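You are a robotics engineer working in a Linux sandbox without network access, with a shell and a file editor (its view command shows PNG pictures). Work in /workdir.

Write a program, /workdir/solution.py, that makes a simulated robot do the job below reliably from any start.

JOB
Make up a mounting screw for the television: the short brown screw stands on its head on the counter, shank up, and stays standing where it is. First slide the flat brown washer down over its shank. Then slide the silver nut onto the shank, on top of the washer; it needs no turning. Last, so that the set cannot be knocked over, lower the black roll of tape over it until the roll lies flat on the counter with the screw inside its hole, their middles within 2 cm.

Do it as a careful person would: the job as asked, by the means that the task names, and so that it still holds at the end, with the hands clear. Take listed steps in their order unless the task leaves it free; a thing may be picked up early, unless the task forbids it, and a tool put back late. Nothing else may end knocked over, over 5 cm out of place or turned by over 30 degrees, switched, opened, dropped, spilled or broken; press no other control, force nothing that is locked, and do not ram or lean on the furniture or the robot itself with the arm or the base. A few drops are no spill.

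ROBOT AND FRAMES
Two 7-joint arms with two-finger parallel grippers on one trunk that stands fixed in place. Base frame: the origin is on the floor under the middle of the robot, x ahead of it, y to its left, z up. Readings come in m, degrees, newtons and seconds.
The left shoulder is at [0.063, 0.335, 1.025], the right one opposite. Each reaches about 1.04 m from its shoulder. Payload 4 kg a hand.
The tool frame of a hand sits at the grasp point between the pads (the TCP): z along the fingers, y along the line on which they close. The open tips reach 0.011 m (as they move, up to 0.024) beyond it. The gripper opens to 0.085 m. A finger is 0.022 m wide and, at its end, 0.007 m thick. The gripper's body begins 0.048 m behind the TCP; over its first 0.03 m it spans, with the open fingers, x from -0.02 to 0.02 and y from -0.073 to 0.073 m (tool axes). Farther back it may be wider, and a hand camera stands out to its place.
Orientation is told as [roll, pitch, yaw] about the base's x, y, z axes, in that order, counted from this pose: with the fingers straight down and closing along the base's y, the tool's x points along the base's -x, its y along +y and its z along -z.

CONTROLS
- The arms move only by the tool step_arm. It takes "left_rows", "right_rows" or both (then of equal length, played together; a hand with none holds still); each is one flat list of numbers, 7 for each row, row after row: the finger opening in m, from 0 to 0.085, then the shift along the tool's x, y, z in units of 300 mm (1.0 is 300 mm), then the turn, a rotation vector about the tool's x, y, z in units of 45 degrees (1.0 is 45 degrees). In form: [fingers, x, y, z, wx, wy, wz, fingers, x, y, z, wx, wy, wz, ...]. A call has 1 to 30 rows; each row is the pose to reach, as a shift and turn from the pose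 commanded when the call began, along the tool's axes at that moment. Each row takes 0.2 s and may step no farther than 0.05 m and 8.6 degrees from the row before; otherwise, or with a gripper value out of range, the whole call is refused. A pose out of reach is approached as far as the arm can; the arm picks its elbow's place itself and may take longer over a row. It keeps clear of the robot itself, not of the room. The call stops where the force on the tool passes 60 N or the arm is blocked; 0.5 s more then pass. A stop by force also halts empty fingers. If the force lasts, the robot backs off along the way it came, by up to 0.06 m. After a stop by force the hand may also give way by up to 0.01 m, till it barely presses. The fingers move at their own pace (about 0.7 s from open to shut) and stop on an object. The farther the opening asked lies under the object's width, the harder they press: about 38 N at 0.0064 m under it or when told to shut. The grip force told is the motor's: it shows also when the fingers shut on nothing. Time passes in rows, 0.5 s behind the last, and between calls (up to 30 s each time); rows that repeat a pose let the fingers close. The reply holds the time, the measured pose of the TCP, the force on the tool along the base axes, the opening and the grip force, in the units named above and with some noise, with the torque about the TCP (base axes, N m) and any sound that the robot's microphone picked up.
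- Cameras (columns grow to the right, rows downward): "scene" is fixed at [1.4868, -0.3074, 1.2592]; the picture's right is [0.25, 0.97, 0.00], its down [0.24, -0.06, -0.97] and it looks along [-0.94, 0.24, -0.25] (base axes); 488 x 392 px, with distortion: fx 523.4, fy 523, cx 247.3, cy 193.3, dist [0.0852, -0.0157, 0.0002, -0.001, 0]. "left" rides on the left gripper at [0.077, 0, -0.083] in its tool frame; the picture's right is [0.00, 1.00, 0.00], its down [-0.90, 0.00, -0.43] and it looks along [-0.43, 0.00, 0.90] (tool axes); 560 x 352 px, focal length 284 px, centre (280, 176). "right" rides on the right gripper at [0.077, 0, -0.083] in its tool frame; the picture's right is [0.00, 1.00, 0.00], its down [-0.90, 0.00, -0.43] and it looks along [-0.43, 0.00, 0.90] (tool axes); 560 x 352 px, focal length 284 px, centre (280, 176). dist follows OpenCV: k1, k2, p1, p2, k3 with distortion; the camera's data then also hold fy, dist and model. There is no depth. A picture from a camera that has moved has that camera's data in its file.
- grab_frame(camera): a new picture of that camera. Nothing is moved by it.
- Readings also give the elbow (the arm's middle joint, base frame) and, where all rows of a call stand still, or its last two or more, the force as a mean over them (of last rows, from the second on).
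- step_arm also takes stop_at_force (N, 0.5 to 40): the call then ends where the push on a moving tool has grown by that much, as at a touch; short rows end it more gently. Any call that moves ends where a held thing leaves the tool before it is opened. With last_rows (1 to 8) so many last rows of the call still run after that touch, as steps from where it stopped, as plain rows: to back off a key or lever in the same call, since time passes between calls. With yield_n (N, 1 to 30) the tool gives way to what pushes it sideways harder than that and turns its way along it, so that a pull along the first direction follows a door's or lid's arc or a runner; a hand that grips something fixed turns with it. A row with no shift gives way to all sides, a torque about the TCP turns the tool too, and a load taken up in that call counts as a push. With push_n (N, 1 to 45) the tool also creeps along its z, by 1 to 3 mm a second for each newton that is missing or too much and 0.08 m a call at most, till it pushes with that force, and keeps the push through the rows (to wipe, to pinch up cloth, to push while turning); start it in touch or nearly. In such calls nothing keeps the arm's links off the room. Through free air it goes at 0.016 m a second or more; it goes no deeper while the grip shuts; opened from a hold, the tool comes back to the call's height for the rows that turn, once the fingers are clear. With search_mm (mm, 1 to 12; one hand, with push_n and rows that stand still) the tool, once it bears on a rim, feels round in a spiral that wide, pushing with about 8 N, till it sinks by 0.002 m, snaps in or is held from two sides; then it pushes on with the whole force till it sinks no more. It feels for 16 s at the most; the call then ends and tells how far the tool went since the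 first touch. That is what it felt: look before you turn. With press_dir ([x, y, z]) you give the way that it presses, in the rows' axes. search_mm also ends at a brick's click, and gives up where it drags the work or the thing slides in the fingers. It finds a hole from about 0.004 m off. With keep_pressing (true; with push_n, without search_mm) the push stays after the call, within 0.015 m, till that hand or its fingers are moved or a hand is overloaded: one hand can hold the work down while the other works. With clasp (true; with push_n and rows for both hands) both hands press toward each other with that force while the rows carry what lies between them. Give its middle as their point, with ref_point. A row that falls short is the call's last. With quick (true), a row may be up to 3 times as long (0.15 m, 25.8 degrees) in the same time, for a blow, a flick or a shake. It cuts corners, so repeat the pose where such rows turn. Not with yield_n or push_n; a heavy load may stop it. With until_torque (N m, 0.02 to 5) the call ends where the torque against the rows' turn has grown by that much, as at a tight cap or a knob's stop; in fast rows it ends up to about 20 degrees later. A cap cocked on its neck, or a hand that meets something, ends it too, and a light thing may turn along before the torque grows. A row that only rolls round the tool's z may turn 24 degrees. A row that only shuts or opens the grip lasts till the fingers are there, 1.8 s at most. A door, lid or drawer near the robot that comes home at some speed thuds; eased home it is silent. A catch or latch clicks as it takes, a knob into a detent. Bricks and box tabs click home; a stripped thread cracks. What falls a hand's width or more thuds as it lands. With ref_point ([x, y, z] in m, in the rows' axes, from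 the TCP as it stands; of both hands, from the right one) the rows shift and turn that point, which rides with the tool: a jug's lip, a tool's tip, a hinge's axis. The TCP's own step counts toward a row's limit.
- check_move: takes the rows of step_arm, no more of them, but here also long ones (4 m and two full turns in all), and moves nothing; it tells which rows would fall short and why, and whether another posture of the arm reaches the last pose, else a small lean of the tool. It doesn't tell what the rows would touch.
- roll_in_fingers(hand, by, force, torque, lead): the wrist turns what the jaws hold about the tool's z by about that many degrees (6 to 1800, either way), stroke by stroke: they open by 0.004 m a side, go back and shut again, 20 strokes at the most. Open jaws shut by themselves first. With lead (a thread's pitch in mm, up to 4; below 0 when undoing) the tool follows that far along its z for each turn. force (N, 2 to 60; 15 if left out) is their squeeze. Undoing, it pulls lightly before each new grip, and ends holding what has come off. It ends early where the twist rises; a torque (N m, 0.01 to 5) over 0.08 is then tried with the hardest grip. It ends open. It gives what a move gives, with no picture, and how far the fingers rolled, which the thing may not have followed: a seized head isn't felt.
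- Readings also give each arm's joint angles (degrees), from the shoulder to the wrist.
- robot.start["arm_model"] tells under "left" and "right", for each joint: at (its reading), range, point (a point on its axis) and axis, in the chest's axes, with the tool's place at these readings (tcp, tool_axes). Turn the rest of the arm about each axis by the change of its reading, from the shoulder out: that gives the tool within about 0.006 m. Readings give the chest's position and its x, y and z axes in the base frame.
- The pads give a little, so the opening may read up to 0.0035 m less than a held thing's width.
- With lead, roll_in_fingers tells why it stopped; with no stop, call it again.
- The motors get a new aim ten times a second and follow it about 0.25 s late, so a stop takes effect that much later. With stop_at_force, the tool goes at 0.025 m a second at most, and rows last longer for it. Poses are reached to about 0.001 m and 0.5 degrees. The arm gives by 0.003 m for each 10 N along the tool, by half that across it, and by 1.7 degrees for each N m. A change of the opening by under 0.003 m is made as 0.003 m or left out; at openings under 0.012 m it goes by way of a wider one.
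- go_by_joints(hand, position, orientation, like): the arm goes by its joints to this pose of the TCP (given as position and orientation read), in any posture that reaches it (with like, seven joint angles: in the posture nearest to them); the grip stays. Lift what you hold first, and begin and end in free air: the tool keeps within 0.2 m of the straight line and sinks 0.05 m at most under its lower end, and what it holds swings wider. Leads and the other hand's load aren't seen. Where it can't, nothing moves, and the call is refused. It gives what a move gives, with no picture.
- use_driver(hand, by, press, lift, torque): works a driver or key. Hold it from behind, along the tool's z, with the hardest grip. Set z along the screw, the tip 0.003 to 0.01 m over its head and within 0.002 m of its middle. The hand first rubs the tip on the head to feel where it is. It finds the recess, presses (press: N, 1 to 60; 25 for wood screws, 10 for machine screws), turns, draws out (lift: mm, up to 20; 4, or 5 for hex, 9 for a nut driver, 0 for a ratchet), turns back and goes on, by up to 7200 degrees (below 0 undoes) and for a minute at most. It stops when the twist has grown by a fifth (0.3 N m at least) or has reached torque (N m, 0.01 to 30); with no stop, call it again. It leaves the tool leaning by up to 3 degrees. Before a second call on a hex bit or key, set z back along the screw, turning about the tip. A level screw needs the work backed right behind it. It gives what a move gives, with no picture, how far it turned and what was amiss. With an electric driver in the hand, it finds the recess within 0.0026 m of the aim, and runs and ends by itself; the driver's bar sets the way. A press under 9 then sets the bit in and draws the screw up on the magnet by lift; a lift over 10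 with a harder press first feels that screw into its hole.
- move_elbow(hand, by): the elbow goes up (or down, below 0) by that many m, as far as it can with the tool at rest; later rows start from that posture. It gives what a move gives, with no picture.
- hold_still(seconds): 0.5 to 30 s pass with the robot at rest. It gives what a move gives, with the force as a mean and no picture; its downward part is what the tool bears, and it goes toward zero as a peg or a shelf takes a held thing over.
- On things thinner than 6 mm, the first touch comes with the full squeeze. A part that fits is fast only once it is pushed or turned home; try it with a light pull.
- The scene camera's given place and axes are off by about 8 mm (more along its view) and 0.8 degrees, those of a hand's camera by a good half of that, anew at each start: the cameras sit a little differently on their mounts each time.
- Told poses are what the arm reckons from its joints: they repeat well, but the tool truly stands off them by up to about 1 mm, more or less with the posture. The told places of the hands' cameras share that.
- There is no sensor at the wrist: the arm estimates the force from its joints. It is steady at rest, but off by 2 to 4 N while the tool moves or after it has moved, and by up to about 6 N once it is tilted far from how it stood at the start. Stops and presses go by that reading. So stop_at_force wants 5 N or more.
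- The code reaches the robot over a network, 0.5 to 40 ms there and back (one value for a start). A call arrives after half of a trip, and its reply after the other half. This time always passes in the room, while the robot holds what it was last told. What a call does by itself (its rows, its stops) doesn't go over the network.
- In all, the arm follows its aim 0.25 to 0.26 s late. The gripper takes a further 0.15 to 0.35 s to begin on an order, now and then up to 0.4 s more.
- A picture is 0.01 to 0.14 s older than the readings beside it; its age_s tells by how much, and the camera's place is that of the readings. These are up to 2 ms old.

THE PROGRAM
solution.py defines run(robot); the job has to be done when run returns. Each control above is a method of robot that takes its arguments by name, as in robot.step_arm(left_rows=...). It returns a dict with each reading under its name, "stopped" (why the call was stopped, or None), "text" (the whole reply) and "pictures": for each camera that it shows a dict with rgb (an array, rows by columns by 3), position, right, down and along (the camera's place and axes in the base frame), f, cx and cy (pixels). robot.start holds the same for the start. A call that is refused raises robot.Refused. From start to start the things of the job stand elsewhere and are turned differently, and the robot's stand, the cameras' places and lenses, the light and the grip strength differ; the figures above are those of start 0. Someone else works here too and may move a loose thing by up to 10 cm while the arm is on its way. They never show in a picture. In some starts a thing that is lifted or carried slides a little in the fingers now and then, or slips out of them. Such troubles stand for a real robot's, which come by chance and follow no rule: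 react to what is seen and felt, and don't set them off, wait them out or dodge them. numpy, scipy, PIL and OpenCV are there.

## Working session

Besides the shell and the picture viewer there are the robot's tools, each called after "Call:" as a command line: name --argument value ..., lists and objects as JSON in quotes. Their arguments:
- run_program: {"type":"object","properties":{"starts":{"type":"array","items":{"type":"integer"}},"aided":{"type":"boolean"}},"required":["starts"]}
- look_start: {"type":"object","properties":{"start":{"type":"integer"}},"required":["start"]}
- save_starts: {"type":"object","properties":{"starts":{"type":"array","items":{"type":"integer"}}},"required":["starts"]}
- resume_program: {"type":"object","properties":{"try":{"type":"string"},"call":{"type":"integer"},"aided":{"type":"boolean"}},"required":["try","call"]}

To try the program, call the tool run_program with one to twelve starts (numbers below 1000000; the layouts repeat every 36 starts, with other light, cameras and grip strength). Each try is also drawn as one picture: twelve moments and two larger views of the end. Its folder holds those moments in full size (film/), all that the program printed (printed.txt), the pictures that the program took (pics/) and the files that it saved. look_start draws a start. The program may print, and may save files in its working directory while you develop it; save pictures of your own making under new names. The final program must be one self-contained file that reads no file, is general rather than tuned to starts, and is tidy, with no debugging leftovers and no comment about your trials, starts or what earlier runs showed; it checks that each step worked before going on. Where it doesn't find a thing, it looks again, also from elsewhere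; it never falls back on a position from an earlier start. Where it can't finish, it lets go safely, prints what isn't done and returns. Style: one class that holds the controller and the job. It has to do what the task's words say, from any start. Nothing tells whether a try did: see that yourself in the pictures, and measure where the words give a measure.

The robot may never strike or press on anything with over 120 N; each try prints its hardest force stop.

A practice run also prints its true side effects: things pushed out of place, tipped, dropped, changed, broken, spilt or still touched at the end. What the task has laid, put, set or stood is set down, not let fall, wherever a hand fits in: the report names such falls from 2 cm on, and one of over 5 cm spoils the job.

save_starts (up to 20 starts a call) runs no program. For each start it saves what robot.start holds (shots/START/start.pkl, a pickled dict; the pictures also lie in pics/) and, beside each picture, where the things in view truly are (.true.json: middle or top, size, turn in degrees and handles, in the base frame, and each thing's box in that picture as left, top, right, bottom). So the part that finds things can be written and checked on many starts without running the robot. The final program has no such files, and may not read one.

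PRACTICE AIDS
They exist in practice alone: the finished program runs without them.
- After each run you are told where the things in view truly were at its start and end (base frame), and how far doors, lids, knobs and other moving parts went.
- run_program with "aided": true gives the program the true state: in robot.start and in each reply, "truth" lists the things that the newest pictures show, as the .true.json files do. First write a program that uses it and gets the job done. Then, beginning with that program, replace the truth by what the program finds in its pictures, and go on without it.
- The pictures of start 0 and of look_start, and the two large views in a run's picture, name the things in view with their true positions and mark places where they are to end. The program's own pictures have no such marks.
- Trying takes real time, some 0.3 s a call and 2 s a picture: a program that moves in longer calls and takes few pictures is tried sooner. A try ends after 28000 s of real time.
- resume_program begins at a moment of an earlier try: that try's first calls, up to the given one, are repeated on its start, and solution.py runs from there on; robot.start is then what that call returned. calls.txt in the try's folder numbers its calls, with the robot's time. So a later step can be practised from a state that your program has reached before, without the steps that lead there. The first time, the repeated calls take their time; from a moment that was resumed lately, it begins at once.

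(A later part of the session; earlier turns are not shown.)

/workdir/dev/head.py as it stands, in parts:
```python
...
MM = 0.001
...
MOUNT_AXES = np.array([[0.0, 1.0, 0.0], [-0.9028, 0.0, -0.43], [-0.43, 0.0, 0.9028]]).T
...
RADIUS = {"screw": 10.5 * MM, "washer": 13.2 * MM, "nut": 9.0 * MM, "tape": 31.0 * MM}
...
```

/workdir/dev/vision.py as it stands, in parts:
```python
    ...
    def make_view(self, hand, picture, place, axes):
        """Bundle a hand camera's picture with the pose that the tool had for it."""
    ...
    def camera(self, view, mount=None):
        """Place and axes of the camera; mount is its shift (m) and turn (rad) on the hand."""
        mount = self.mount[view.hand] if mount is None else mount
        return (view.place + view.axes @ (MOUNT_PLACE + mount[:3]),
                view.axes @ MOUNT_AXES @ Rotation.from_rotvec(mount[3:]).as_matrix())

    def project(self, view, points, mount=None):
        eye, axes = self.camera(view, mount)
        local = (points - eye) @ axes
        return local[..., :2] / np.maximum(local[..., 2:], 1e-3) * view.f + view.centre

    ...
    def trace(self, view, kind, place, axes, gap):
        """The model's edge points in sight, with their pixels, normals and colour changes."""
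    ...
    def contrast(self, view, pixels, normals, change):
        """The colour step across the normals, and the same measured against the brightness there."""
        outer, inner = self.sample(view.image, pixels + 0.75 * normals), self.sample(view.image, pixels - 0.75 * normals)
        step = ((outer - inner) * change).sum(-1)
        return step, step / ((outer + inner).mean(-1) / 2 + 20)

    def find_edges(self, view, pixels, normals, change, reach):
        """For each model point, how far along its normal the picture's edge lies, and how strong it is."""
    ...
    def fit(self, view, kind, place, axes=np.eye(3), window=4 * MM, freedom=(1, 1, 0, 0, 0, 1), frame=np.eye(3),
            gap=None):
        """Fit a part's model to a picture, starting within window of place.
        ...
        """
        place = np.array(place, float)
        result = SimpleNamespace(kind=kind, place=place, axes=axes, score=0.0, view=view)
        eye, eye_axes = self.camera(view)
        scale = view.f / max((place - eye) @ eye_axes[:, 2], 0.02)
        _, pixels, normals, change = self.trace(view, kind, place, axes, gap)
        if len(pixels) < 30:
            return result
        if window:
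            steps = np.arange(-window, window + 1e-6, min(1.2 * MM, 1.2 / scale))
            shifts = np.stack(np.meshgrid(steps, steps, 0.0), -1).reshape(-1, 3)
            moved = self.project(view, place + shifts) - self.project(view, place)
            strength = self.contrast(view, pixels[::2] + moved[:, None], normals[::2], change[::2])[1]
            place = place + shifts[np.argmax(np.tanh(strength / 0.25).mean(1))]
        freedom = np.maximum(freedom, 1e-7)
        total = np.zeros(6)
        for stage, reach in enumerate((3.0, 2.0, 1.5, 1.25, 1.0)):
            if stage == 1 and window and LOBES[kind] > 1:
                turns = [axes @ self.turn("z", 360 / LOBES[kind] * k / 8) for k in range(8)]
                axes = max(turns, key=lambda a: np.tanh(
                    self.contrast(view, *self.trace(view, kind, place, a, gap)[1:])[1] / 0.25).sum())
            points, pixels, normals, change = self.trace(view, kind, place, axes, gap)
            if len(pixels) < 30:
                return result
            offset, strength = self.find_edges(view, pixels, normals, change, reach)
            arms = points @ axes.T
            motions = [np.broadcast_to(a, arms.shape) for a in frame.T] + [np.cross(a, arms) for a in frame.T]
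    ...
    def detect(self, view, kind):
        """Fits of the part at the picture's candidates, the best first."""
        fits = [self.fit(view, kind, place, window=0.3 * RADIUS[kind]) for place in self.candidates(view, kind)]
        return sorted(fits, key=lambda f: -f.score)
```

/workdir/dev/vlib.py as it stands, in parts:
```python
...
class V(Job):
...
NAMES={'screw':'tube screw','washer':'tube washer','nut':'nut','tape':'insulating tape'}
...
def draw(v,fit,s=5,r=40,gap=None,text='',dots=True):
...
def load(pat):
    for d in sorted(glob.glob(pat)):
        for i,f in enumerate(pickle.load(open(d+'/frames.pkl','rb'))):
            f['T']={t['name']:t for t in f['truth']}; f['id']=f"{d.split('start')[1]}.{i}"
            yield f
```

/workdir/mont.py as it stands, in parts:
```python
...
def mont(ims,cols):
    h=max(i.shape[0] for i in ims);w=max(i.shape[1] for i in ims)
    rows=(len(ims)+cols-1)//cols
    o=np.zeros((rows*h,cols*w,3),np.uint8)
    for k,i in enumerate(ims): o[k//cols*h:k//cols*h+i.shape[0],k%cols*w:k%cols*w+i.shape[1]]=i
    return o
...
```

View /workdir/view/a.png

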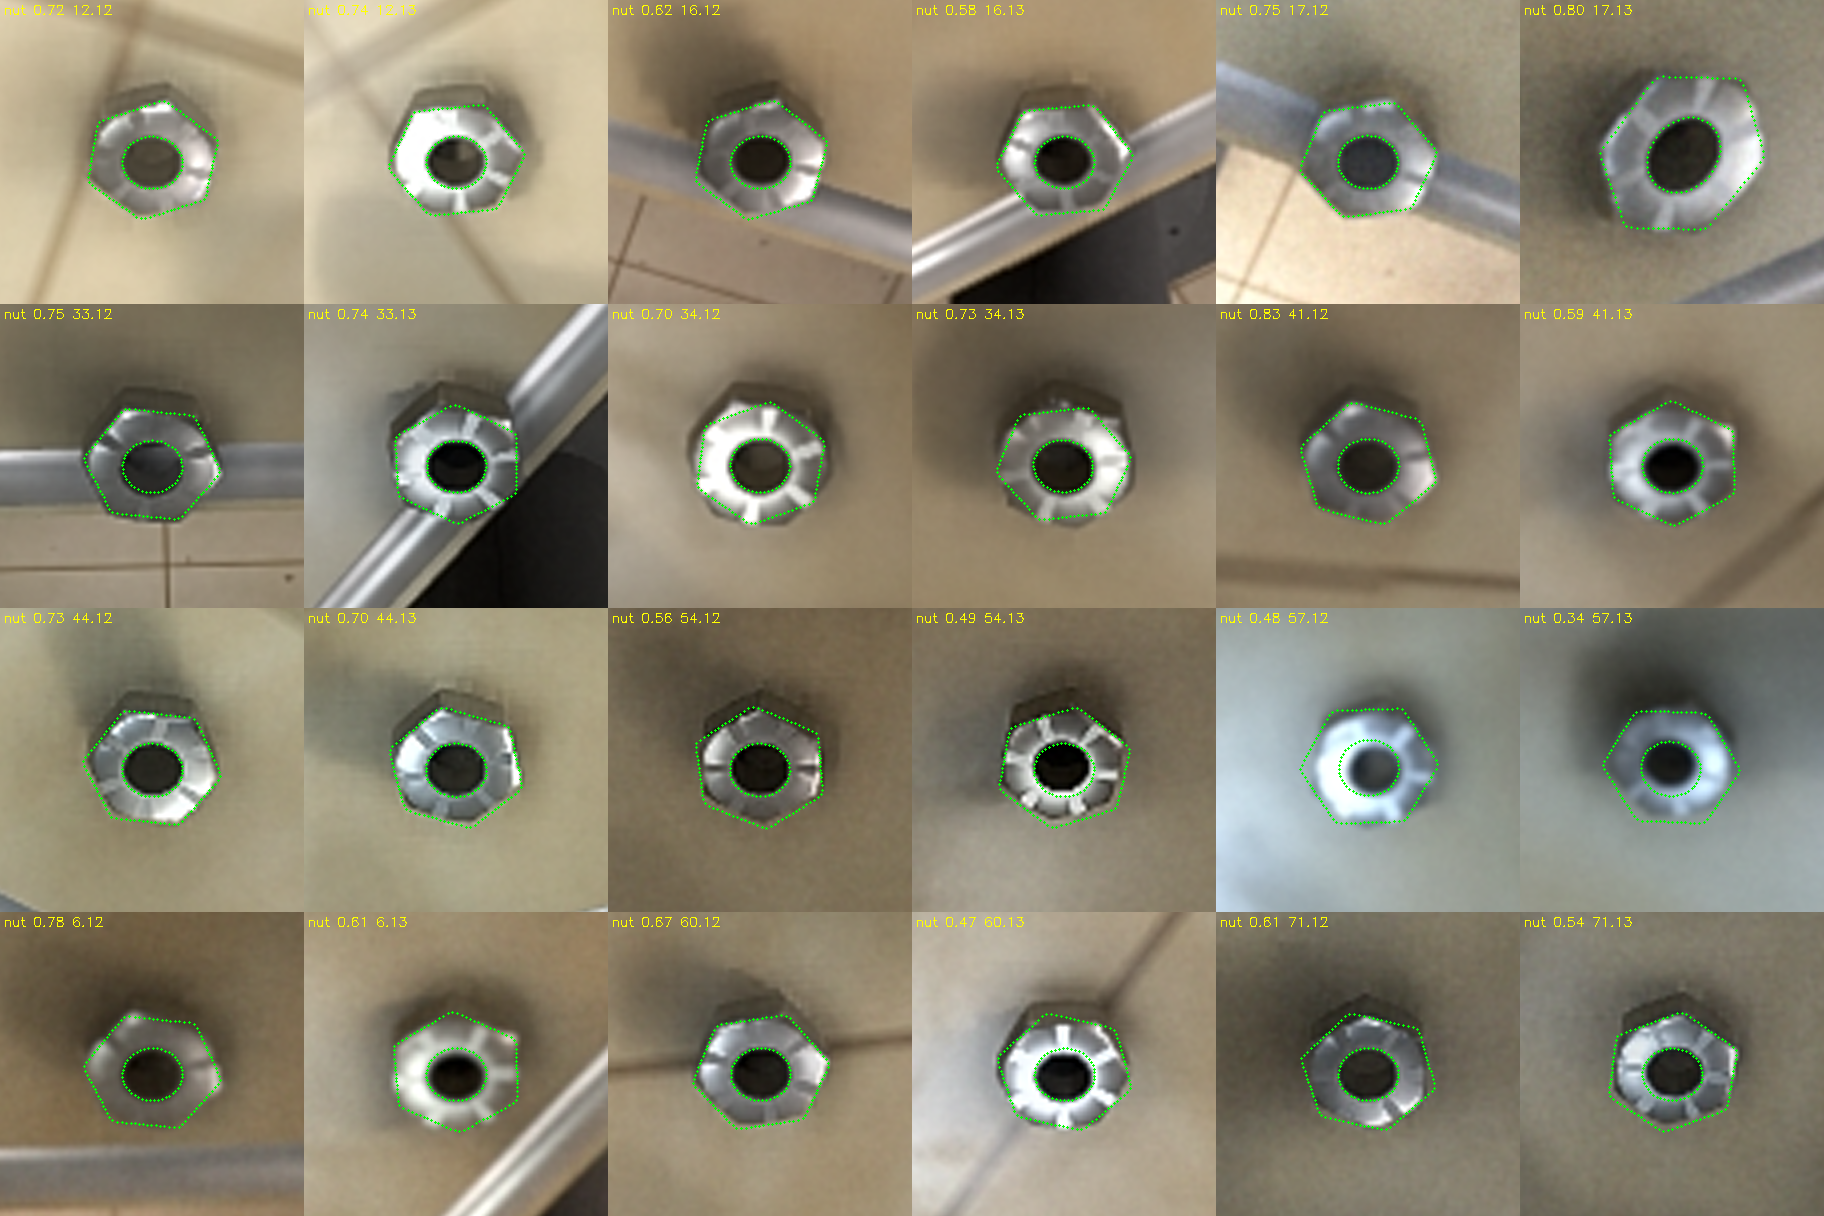

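View /workdir/view/b.png

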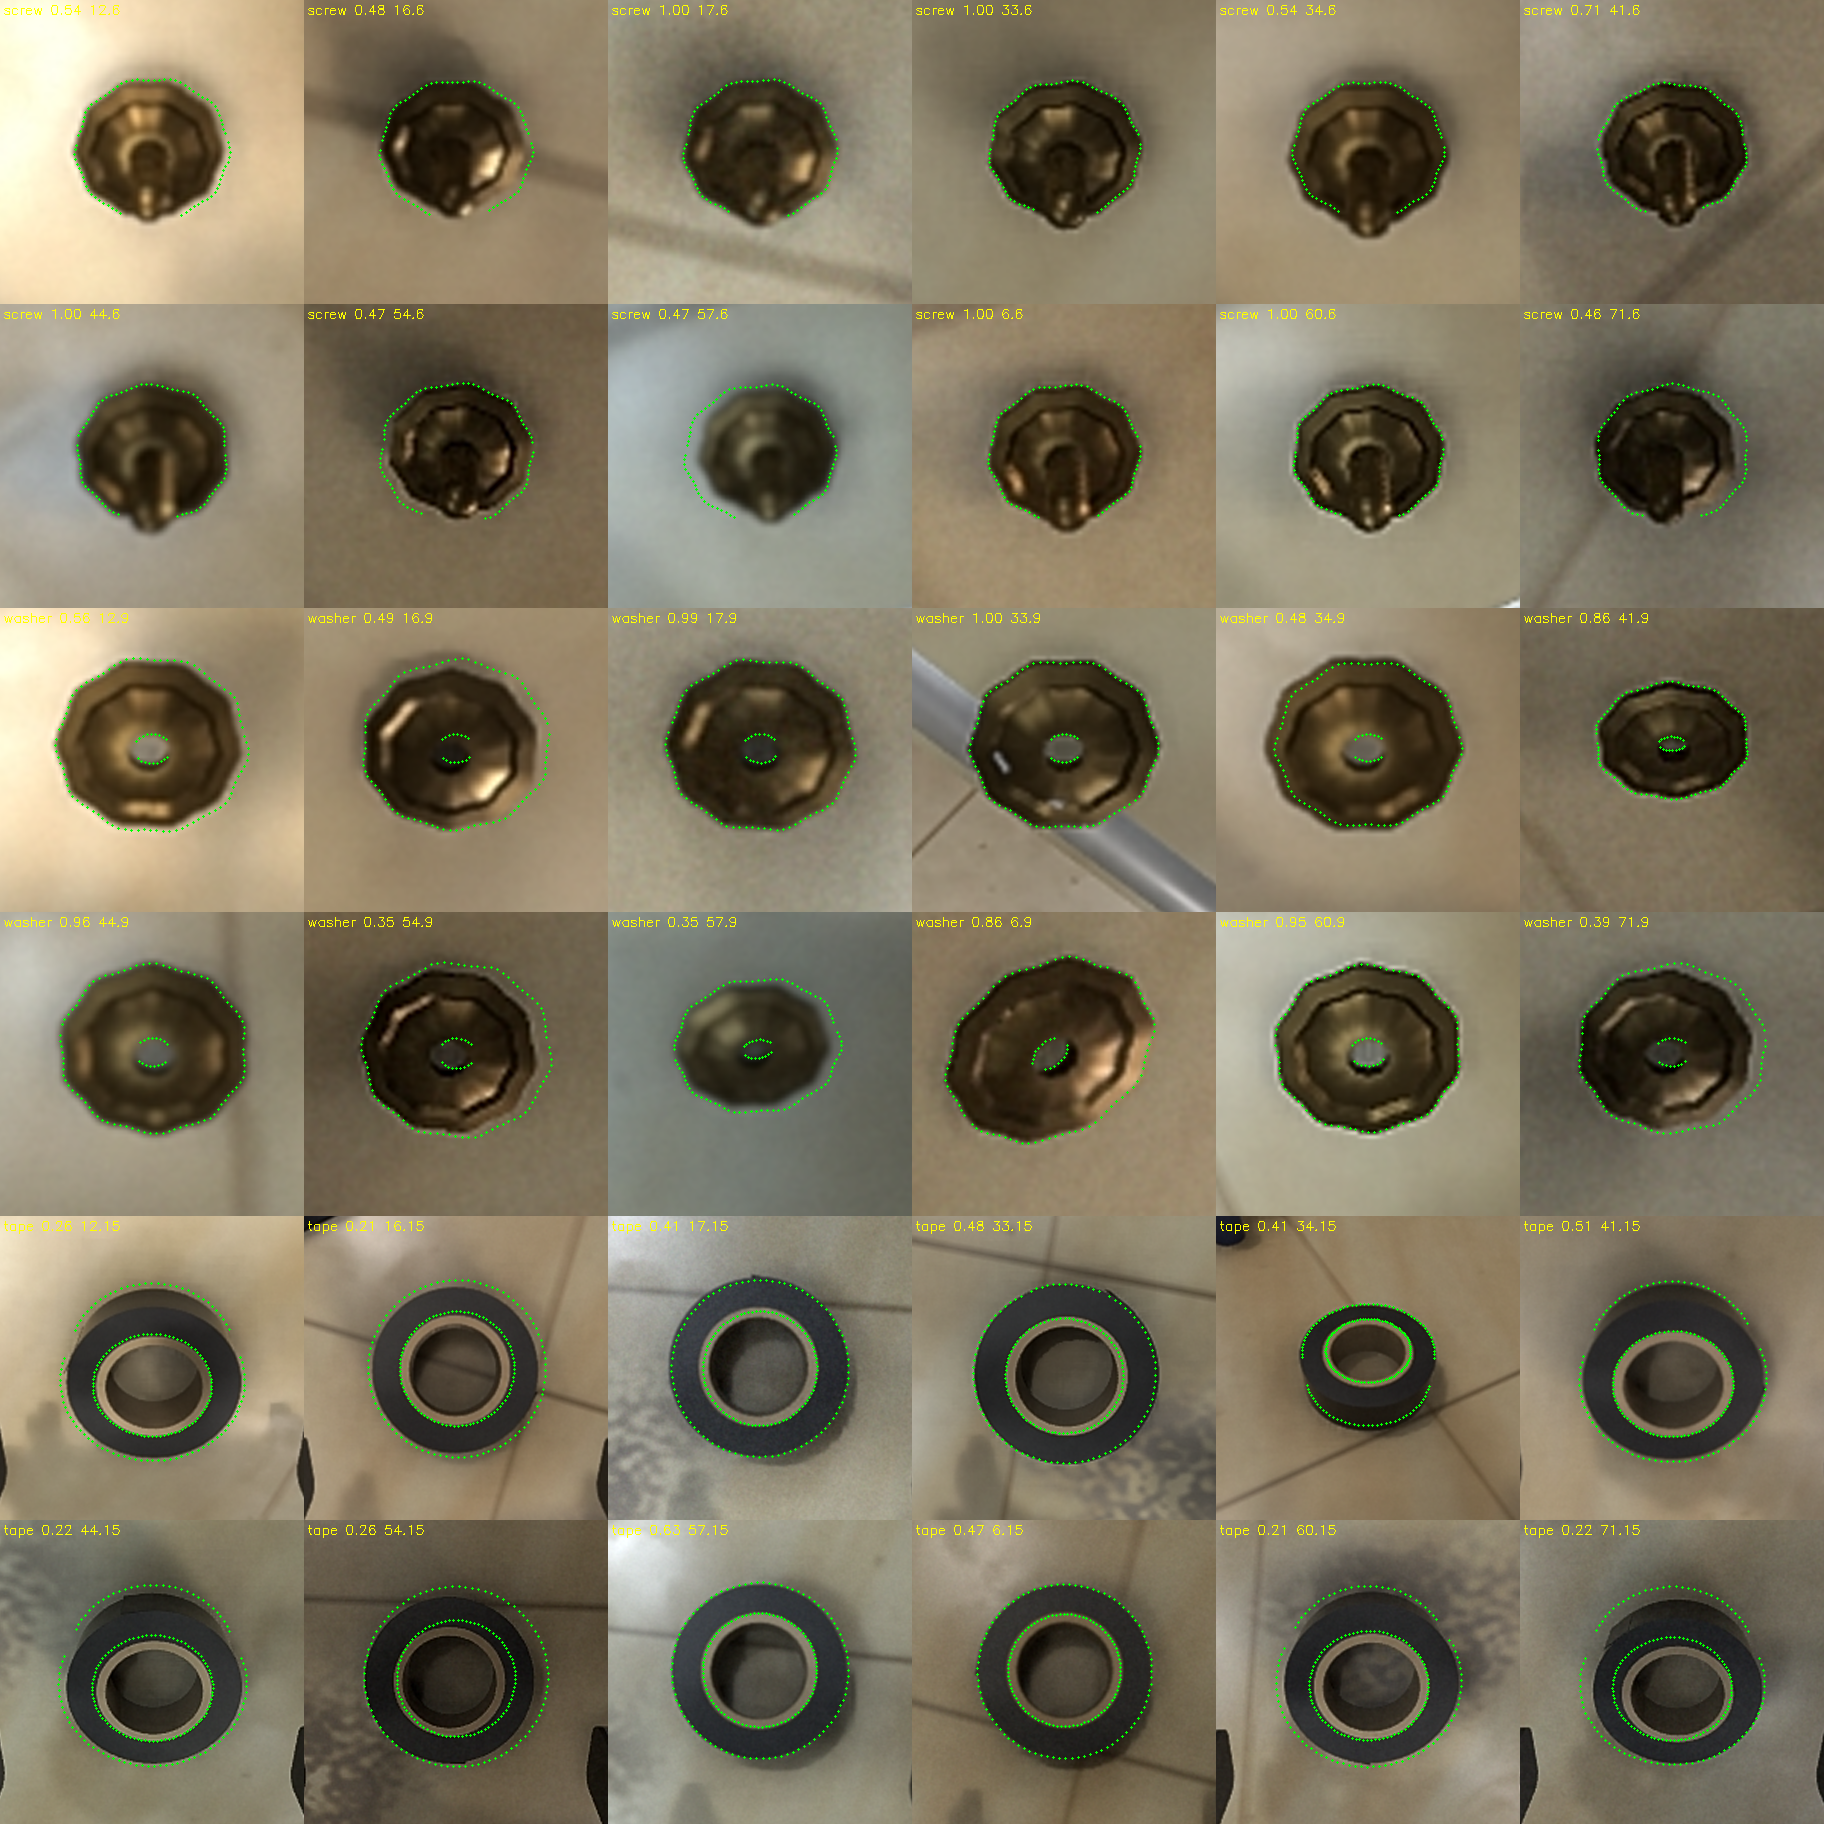

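```bash
cd /workdir && python3 - <<'E'
import re
s=open('dev/vision.py').read()
old=s[s.index("        if window:\n            steps"):s.index("        freedom = np.maximum")]
new='''        if window:
            steps = np.arange(-window, window + 1e-6, min(1.2 * MM, 1.2 / scale))
            shifts = np.stack(np.meshgrid(steps, steps, 0.0), -1).reshape(-1, 3)
            middles, middle = self.project(view, place + shifts), self.project(view, place)
            count = int(np.round(freedom[2] / (eye[2] - place[2]) * RADIUS[kind] * scale / 1.5))
            zooms = 1 + np.arange(-count, count + 1) * 1.5 / (RADIUS[kind] * scale)
            merit = [np.tanh(self.contrast(view, middles[:, None] + (pixels[::2] - middle) * zoom, normals[::2],
                                           change[::2])[1] / 0.25).mean(1) for zoom in zooms]
            zoom, shift = np.unravel_index(np.argmax(merit), np.shape(merit))
            place = eye + (place + shifts[shift] - eye) / zooms[zoom]
'''
s=s.replace(old,new)
s=s.replace("self.fit(view, kind, place, window=0.3 * RADIUS[kind])","self.fit(view, kind, place, window=0.3 * RADIUS[kind], freedom=(1, 1, 0.02, 0, 0, 1))")
open('dev/vision.py','w').write(s)
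E
cat > dev/t_ba.py <<'E'
exec(open('/workdir/dev/vlib.py').read())
v=V(); obs={}
for f in load('runs/009_*'):
    view=v.make_view(f['hand'],f,f['p'],f['R']); over=f['tag']=='over'
    for k,n in NAMES.items():
        if n not in f['T'] or k=='nut': continue
        c=np.r_[f['T'][n]['centre'][:2],.9]; u,w=v.project(view,c); m=25 if k!='tape' else 55
        if not(m<u<560-m and m<w<352-m and not (w>205 and abs(u-280)>65)): continue
        x=v.fit(view,k,c,window=.012,freedom=(1,1,.02,0,0,1))
        if x.score>.5: obs.setdefault((f['id'].split('.')[0],f['hand']),[]).append((x,c,f['f'],f['T'][n]['size']))
for key,O in obs.items():
    def err(p):
        e=[]
        for x,c,_,_ in O:
            eye,ax=v.camera(x.view,p[:6]); l=(c-eye)@ax; eye0,ax0=v.camera(x.view,np.zeros(6)); l0=(x.place-eye0)@ax0
            e+=list((l[:2]/l[2]*(1+p[6])-l0[:2]/l0[2])*284)+[(l0[2]/l[2]*(1+p[6])-1)*30]
        return np.r_[e,p[:3]/.03,p[3:6]/.05,p[6]/.1]
    r=least_squares(err,np.zeros(7),x_scale=1e-3,loss='soft_l1',f_scale=.7); p=r.x
    print(key,len(O),'f',round(O[0][2],1),'cam axes mm',MOUNT_AXES.T@p[:3]*1000,np.degrees(p[3:6]),'df%',round(p[6]*100,1),'rms',round(np.sqrt((r.fun**2).mean()),2),{k:np.median([x.score for x,*_ in O if x.kind==k]).round(2).item() for k in set(x.kind for x,*_ in O)},set(tuple(o[3]) for o in O) if key[0] in('57','71') else '')
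E
python3 dev/t_ba.py
```

```text
('12', 'right') 4 f 284.3 cam axes mm [-0.08  0.32 -6.14] [ 0.1  -0.05  0.08] df% -0.2 rms 0.22 {'tape': 0.76} 
('12', 'left') 11 f 284.3 cam axes mm [ 0.59  6.59 -3.91] [ 0.13 -0.35  0.09] df% 1.0 rms 0.7 {'washer': 0.99, 'screw': 0.98} 
('16', 'right') 15 f 284.3 cam axes mm [ -2.09   0.59 -11.5 ] [ 0.09 -0.01 -0.08] df% 0.7 rms 0.58 {'tape': 0.69, 'washer': 0.93, 'screw': 0.94} 
('16', 'left') 2 f 284.3 cam axes mm [3.82 0.43 0.04] [-0.05 -0.31 -0.42] df% -0.0 rms 0.1 {'washer': 1.0, 'screw': 0.76} 
('17', 'right') 16 f 284.3 cam axes mm [1.47 3.55 2.19] [0.17 0.14 0.16] df% -0.0 rms 0.68 {'tape': 0.62, 'washer': 0.99, 'screw': 0.97} 
('17', 'left') 1 f 284.3 cam axes mm [ 2.96  3.36 -3.04] [-0.08  0.14  0.07] df% -0.9 rms 0.07 {'washer': 0.97} 
('33', 'right') 11 f 284.3 cam axes mm [-0.02 -0.1  -0.03] [ 0.19 -0.35 -0.48] df% 1.1 rms 0.61 {'tape': 0.75, 'washer': 0.97, 'screw': 0.99} 
('34', 'left') 15 f 284.3 cam axes mm [-0.62 -1.71  7.21] [ 0.27  0.53 -0.16] df% 0.2 rms 0.77 {'tape': 0.72, 'washer': 0.98, 'screw': 1.0} 
('41', 'right') 5 f 284.3 cam axes mm [-4.16  5.18  2.78] [-0.42  0.61 -0.21] df% -1.5 rms 0.3 {'tape': 0.64, 'screw': 1.0} 
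('41', 'left') 5 f 284.3 cam axes mm [-3.9  -5.68 -5.95] [ 0.29  0.25 -0.09] df% -0.6 rms 0.11 {'washer': 0.94, 'screw': 1.0} 
('44', 'right') 6 f 284.3 cam axes mm [-1.53  2.34 -6.38] [-0.58  0.29 -0.3 ] df% -0.3 rms 0.54 {'tape': 0.89, 'screw': 1.0} 
('44', 'left') 8 f 284.3 cam axes mm [ 4.13 -1.07  0.28] [-0.45  0.47  0.54] df% 1.1 rms 0.3 {'washer': 0.97, 'screw': 1.0} 
('54', 'right') 15 f 284.3 cam axes mm [ 3.92  3.32 -8.99] [ 0.02 -0.07  0.5 ] df% -1.2 rms 0.59 {'tape': 0.88, 'washer': 1.0, 'screw': 0.98} 
('54', 'left') 2 f 284.3 cam axes mm [-1.24  0.45 -3.96] [-0.02  0.03  0.2 ] df% -1.2 rms 0.11 {'washer': 0.97} 
('57', 'right') 4 f 284.3 cam axes mm [ 1.39  7.53 -0.6 ] [0.22 0.15 0.05] df% 0.4 rms 0.3 {'tape': 0.62} {(0.062, 0.062, 0.019)}
('57', 'left') 6 f 284.3 cam axes mm [ -6.67  -2.14 -14.46] [-0.28  0.2  -0.88] df% 1.1 rms 0.62 {'washer': 0.94, 'screw': 1.0} {(0.021, 0.021, 0.022), (0.026, 0.026, 0.003)}
('6', 'right') 4 f 284.3 cam axes mm [-0.38  0.67 -0.02] [ 0.11 -0.08  0.07] df% 0.6 rms 0.27 {'tape': 0.62} 
('6', 'left') 7 f 284.3 cam axes mm [-3.5  -1.28 -0.72] [-0.37  0.41 -0.61] df% -0.1 rms 0.26 {'washer': 0.95, 'screw': 0.96} 
('60', 'right') 4 f 284.3 cam axes mm [-5.13 -0.54 -7.49] [-0.38  0.22 -0.15] df% -0.1 rms 0.38 {'tape': 0.81} 
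('60', 'left') 11 f 284.3 cam axes mm [-2.99 -0.97  0.37] [ 0.2   0.07 -0.31] df% -0.4 rms 0.17 {'washer': 0.95, 'screw': 1.0} 
('71', 'right') 15 f 284.3 cam axes mm [-1.55 -0.82 -9.75] [-0.26 -0.04 -0.32] df% -1.1 rms 0.2 {'tape': 0.9, 'washer': 1.0, 'screw': 0.89} {(0.021, 0.021, 0.022), (0.026, 0.026, 0.003), (0.062, 0.062, 0.019)}
('71', 'left') 3 f 284.3 cam axes mm [ 4.66 -1.3  -4.09] [-0.39 -0.91 -0.93] df% -1.5 rms 0.3 {'washer': 1.0, 'screw': 0.87} {(0.021, 0.021, 0.022), (0.026, 0.026, 0.003)}
```

```bash
cd /workdir && python3 dev/t_set.py; cat > dev/t_rad.py <<'E'
exec(open('/workdir/dev/vlib.py').read())
v=V(); out=[]
for f in load('runs/009_*'):
    if f['tag']!='tape': continue
    view=v.make_view(f['hand'],f,f['p'],f['R'])
    c=np.r_[f['T']['insulating tape']['centre'][:2],.9]
    x=v.fit(view,'tape',c,window=.012,freedom=(1,1,.02,0,0,1))
    pts,px,n,ch=v.trace(view,'tape',x.place,x.axes,None)[:4]
    off,st=v.find_edges(view,px,n,ch,3.)
    r=np.hypot(*pts[:,:2].T)*1000; sc=284/np.linalg.norm(v.camera(view)[0]-x.place)/1000
    out.append([np.median(off[m])/sc if m.any() else np.nan for m in ((r>25)&(pts[:,2]>.01),(r>25)&(pts[:,2]<.01),r<25)]+[x.place[2]*1000-900,x.score])
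print(np.array(out))
E
python3 dev/t_rad.py
```

```text
72.29849815368652
('screw', 0) true [0.65 0.76 0.85 0.86 0.9  0.91 0.97 0.99 0.99 0.99 1.   1.   1.   1.   1.   1.   1.   1.   1.   1.   1.   1.   1.   1.   1.   1.   1.   1.   1.   1.   1.   1.   1.   1.   1.   1.  ]
  false [(1.0, [0.68, 0.25], '12.8'), (1.0, [0.65, 0.09], '34.8'), (1.0, [0.5, -0.03], '71.6'), (1.0, [0.49, -0.02], '71.8'), (0.98, [0.58, -0.11], '17.6'), (0.87, [0.68, 0.23], '12.6'), (0.87, [0.52, -0.12], '16.7'), (0.87, [0.52, 0.15], '60.7')]
  low []
('screw', 1) true [0.63 0.64 0.7  0.76 0.77 0.8  0.87 0.87 0.89 0.9  0.9  0.91 0.92 0.94 0.96 0.97 0.97 1.   1.   1.   1.  ]
  false [(1.0, [0.52, -0.12], '16.0'), (1.0, [0.91, -0.49], '16.1'), (1.0, [0.53, -0.07], '16.5'), (1.0, [0.56, -0.08], '17.5'), (1.0, [0.65, 0.01], '34.2'), (1.0, [0.66, 0.08], '34.4'), (1.0, [0.62, 0.05], '34.5'), (1.0, [0.55, 0.14], '41.4')]
  low []
('washer', 0) true [0.86 0.87 0.92 0.92 0.94 0.94 0.94 0.94 0.95 0.95 0.96 0.97 0.98 0.98 0.98 0.98 0.99 0.99 1.   1.   1.   1.   1.   1.   1.   1.   1.   1.   1.   1.   1.   1.   1.  ]
  false [(1.0, [0.64, 0.13], '12.10'), (0.95, [0.82, 0.3], '57.10'), (0.91, [0.51, 0.2], '34.9'), (0.9, [0.52, 0.21], '34.10'), (0.83, [0.4, -0.27], '16.9'), (0.81, [0.37, 0.14], '60.9'), (0.81, [0.37, 0.12], '60.11'), (0.79, [0.38, 0.15], '60.10')]
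  low []
('washer', 1) true [0.8  0.92 0.92 0.92 0.92 0.93 0.93 0.94 0.94 0.95 0.95 0.95 0.95 0.98 0.99 1.   1.   1.   1.   1.   1.   1.  ]
  false [(0.97, [0.41, 0.2], '6.5'), (0.89, [0.92, -0.53], '16.1'), (0.83, [0.44, -0.21], '16.0'), (0.83, [0.52, 0.16], '34.4'), (0.83, [0.55, -0.02], '44.0'), (0.82, [0.57, 0.15], '34.3'), (0.81, [0.53, -0.26], '17.5'), (0.78, [0.41, 0.16], '6.3')]
  low []
('nut', 0) true [0.54 0.63 0.67 0.7  0.7  0.73 0.73 0.74 0.75 0.76 0.77 0.77 0.78 0.78 0.79 0.79 0.79 0.79 0.79 0.79 0.8  0.8  0.8  0.81 0.82 0.84 0.84 0.84 0.84 0.86 0.87 0.87 0.88 0.9  0.9  0.9 ]
  false [(0.52, [0.42, -0.07], '71.14'), (0.49, [0.32, -0.5], '60.12'), (0.48, [0.29, -0.47], '6.12'), (0.48, [0.48, 0.21], '71.13'), (0.46, [0.66, -0.19], '54.13'), (0.45, [0.32, -0.26], '12.14'), (0.45, [0.33, -0.37], '16.12'), (0.44, [0.4, -0.32], '54.14')]
  low [('57.12', 0.54)]
('nut', 1) true [0.53 0.64 0.7  0.72 0.73 0.74 0.74 0.75 0.76 0.77 0.78 0.84 0.85 0.85 0.87 0.9 ]
  false [(0.81, [0.67, -0.01], '57.1'), (0.76, [0.96, -0.09], '34.1'), (0.59, [0.38, 0.12], '33.5'), (0.58, [0.38, 0.12], '16.5'), (0.52, [0.32, 0.13], '71.3'), (0.51, [0.43, 0.19], '17.5'), (0.48, [0.38, -0.02], '33.3'), (0.48, [0.33, 0.05], '44.5')]
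  low [('44.5', 0.53)]
('tape', 0) true [0.51 0.51 0.52 0.53 0.56 0.58 0.6  0.61 0.61 0.62 0.64 0.65 0.65 0.67 0.68 0.68 0.69 0.71 0.71 0.73 0.75 0.76 0.77 0.77 0.77 0.78 0.81 0.83 0.84 0.85 0.86 0.88 0.89 0.92]
  false [(0.42, [0.52, -0.45], '71.15'), (0.35, [0.39, -0.27], '71.16'), (0.33, [0.71, -0.15], '54.15'), (0.32, [0.88, -0.04], '17.16'), (0.29, [0.49, -0.37], '41.16'), (0.28, [1.01, 0.03], '34.15'), (0.27, [0.9, 0.06], '6.16'), (0.26, [0.61, -0.36], '12.15')]
  low [('16.15', 0.56), ('17.15', 0.58), ('17.17', 0.52), ('41.15', 0.51), ('41.16', 0.51), ('6.17', 0.53)]
('tape', 1) true [0.63 0.65 0.66 0.69 0.81 0.82 0.86 0.87 0.87 0.88 0.88 0.89 0.98]
  false [(0.37, [0.85, 0.15], '16.4'), (0.35, [0.8, 0.11], '6.5'), (0.35, [0.42, -0.02], '60.2'), (0.34, [0.36, 0.15], '33.3'), (0.31, [0.92, -0.02], '17.1'), (0.3, [0.41, -0.03], '54.2'), (0.3, [0.85, 0.15], '6.4'), (0.29, [0.82, 0.13], '41.4')]
  low []
[[ -0.02   0.     0.53  -6.34   0.71]
 [ -0.04   0.02   0.47  -6.32   0.81]
 [ -0.21  -0.18   0.35  -5.09   0.69]
 [ -0.      nan   0.6  -10.33   0.56]
 [ -0.02   0.04   0.55 -10.48   0.71]
 [ -0.01  -0.01   0.57  -8.84   0.67]
 [ -0.23    nan   0.42   3.76   0.6 ]
 [ -0.11  -0.15   0.42   3.8    0.65]
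 [ -0.99  -0.89   0.02   4.99   0.51]
 [ -0.13  -0.71   0.37   2.89   0.69]
 [ -0.02  -0.3    0.35   2.47   0.76]
 [  0.01  -0.08   0.47   2.12   0.74]
 [  0.01  -0.01   0.65   4.38   0.67]
 [ -0.01  -0.2    0.49   5.47   0.74]
 [ -0.01  -0.12   0.64   2.82   0.72]
 [  0.    -0.32   0.58  -3.37   0.67]
 [ -0.28  -0.32   0.34  -2.62   0.65]
 [ -0.95  -0.78   0.    -0.51   0.51]
 [ -0.    -0.03   0.42  -8.09   0.85]
 [ -0.02  -0.03   0.42  -8.12   0.85]
 [  0.    -0.04   0.41  -8.3    0.91]
 [ -0.    -0.02   0.47 -11.93   0.89]
 [  0.    -0.23   0.36 -10.54   0.87]
 [ -0.01  -0.05   0.43 -12.6    0.9 ]
 [ -0.23    nan   0.43   0.26   0.6 ]
 [ -0.08  -0.2    0.47  -0.36   0.64]
 [ -0.11  -0.61   0.46  -1.54   0.59]
 [ -0.16    nan   0.43   1.52   0.61]
 [ -0.08  -0.23   0.51   0.67   0.6 ]
 [ -0.04  -0.42   0.63   0.61   0.63]
 [ -0.    -0.02   0.49  -7.77   0.77]
 [  0.01  -0.06   0.45  -8.01   0.84]
 [ -0.    -0.04   0.48  -7.31   0.78]
 [  0.    -0.07   0.46 -10.44   0.82]
 [  0.01  -0.03   0.47 -10.48   0.62]
 [ -0.06   0.02   0.11 -11.14   0.65]]
```

```bash
cd /workdir && cat > dev/t_nut.py <<'E'
exec(open('/workdir/dev/vlib.py').read())
v=V(); R=[]; ims=[]
for f in load('runs/009_*'):
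    view=v.make_view(f['hand'],f,f['p'],f['R'])
    c=np.array(f['T']['nut']['centre']) if 'nut' in f['T'] else np.array([5,5,.9])
    for x in v.detect(view,'nut'):
        if x.score<.3: continue
        pts,px,n,ch=v.trace(view,'nut',x.place,x.axes,None)[:4]
        r=np.hypot(*pts[:,:2].T)*1000; hole=r<5
        if not hole.any() or hole.all(): continue
        off,st=v.find_edges(view,px,n,ch,2.); sc=284/np.linalg.norm(v.camera(view)[0]-x.place)/1000
        hit=np.clip(st/.06-.5,0,1)*(np.abs(off)<.5+.2*sc)
        off2,st2=v.find_edges(view,px,n,np.full_like(ch,.4),2.); hit2=np.clip(st2/.1-.5,0,1)*(np.abs(off2)<.5+.2*sc)
        good=np.linalg.norm(x.place[:2]-c[:2])<.02
        yaw=(np.degrees(np.arctan2(x.axes[1,0],x.axes[0,0]))-f['T']['nut']['turn']+30)%60-30 if good and 'turn' in f['T']['nut'] else 0
        R.append((good,x.score,hit[~hole].mean(),hit[hole].mean(),hit2[hole].mean(),np.median(off[~hole])/sc,np.median(off2[hole])/sc,x.place[2]*1000-900,yaw,sc))
        if (good and x.score<.66) or (not good and x.score>.45): ims.append(draw(v,x,150/(16*sc),16*sc,text=f['id']+(' T' if good else ' F')))
R=np.array(R); print(f['T']['nut'] if 'nut' in f['T'] else '')
G=R[R[:,0]>0]; B=R[R[:,0]==0]
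print(len(G),np.percentile(G,[0,5,25,50,75,100],axis=0)); print(len(B),B[np.argsort(-B[:,4])[:12]])
cv2.imwrite('view/a.png',mont([cv2.resize(i,(300,300)) for i in ims[:36]],6))
E
python3 dev/t_nut.py
```

```text
{'name': 'nut', 'centre': [0.566, 0.058, 0.904], 'size': [0.019, 0.016, 0.008], 'yaw': 100.0, 'tilt': 0, 'foot_top_z': [0.9, 0.908]}
73 [[  1.     0.45   0.43   0.31   0.23  -0.82  -0.71 -20.25   0.     0.72]
 [  1.     0.58   0.51   0.54   0.58  -0.29  -0.57 -16.13   0.     0.85]
 [  1.     0.73   0.63   1.     1.    -0.15  -0.08  -9.06   0.     0.94]
 [  1.     0.79   0.69   1.     1.    -0.06  -0.01  -4.42   0.     1.59]
 [  1.     0.83   0.76   1.     1.     0.03   0.03   1.75   0.     1.69]
 [  1.     0.92   0.9    1.     1.     0.47   0.12  10.74   0.     2.09]]
391 [[  0.     0.38   0.25   1.     1.    -1.38   0.12   0.22   0.     0.89]
 [  0.     0.58   0.56   0.67   0.67  -0.03   0.45   0.39   0.     0.9 ]
 [  0.     0.59   0.58   0.62   0.62   0.02   0.25   1.05   0.     0.91]
 [  0.     0.49   0.41   0.64   0.52  -0.15  -0.18 -29.01   0.     1.03]
 [  0.     0.4    0.29   0.58   0.51  -0.04  -0.18  -5.54   0.     1.27]
 [  0.     0.37   0.28   0.54   0.48  -0.12  -0.3    3.33   0.     1.29]
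 [  0.     0.32   0.22   0.49   0.47  -0.25   0.    -3.2    0.     0.9 ]
 [  0.     0.45   0.48   0.4    0.44  -0.03  -0.    18.66   0.     1.41]
 [  0.     0.42   0.37   0.51   0.44  -0.14  -0.02  10.71   0.     1.33]
 [  0.     0.37   0.25   0.55   0.43  -0.41   0.18 -28.37   0.     1.02]
 [  0.     0.46   0.37   0.6    0.42  -0.32  -0.45 -26.88   0.     1.03]
 [  0.     0.49   0.48   0.48   0.42  -0.04  -0.55  11.54   0.     1.31]]
```

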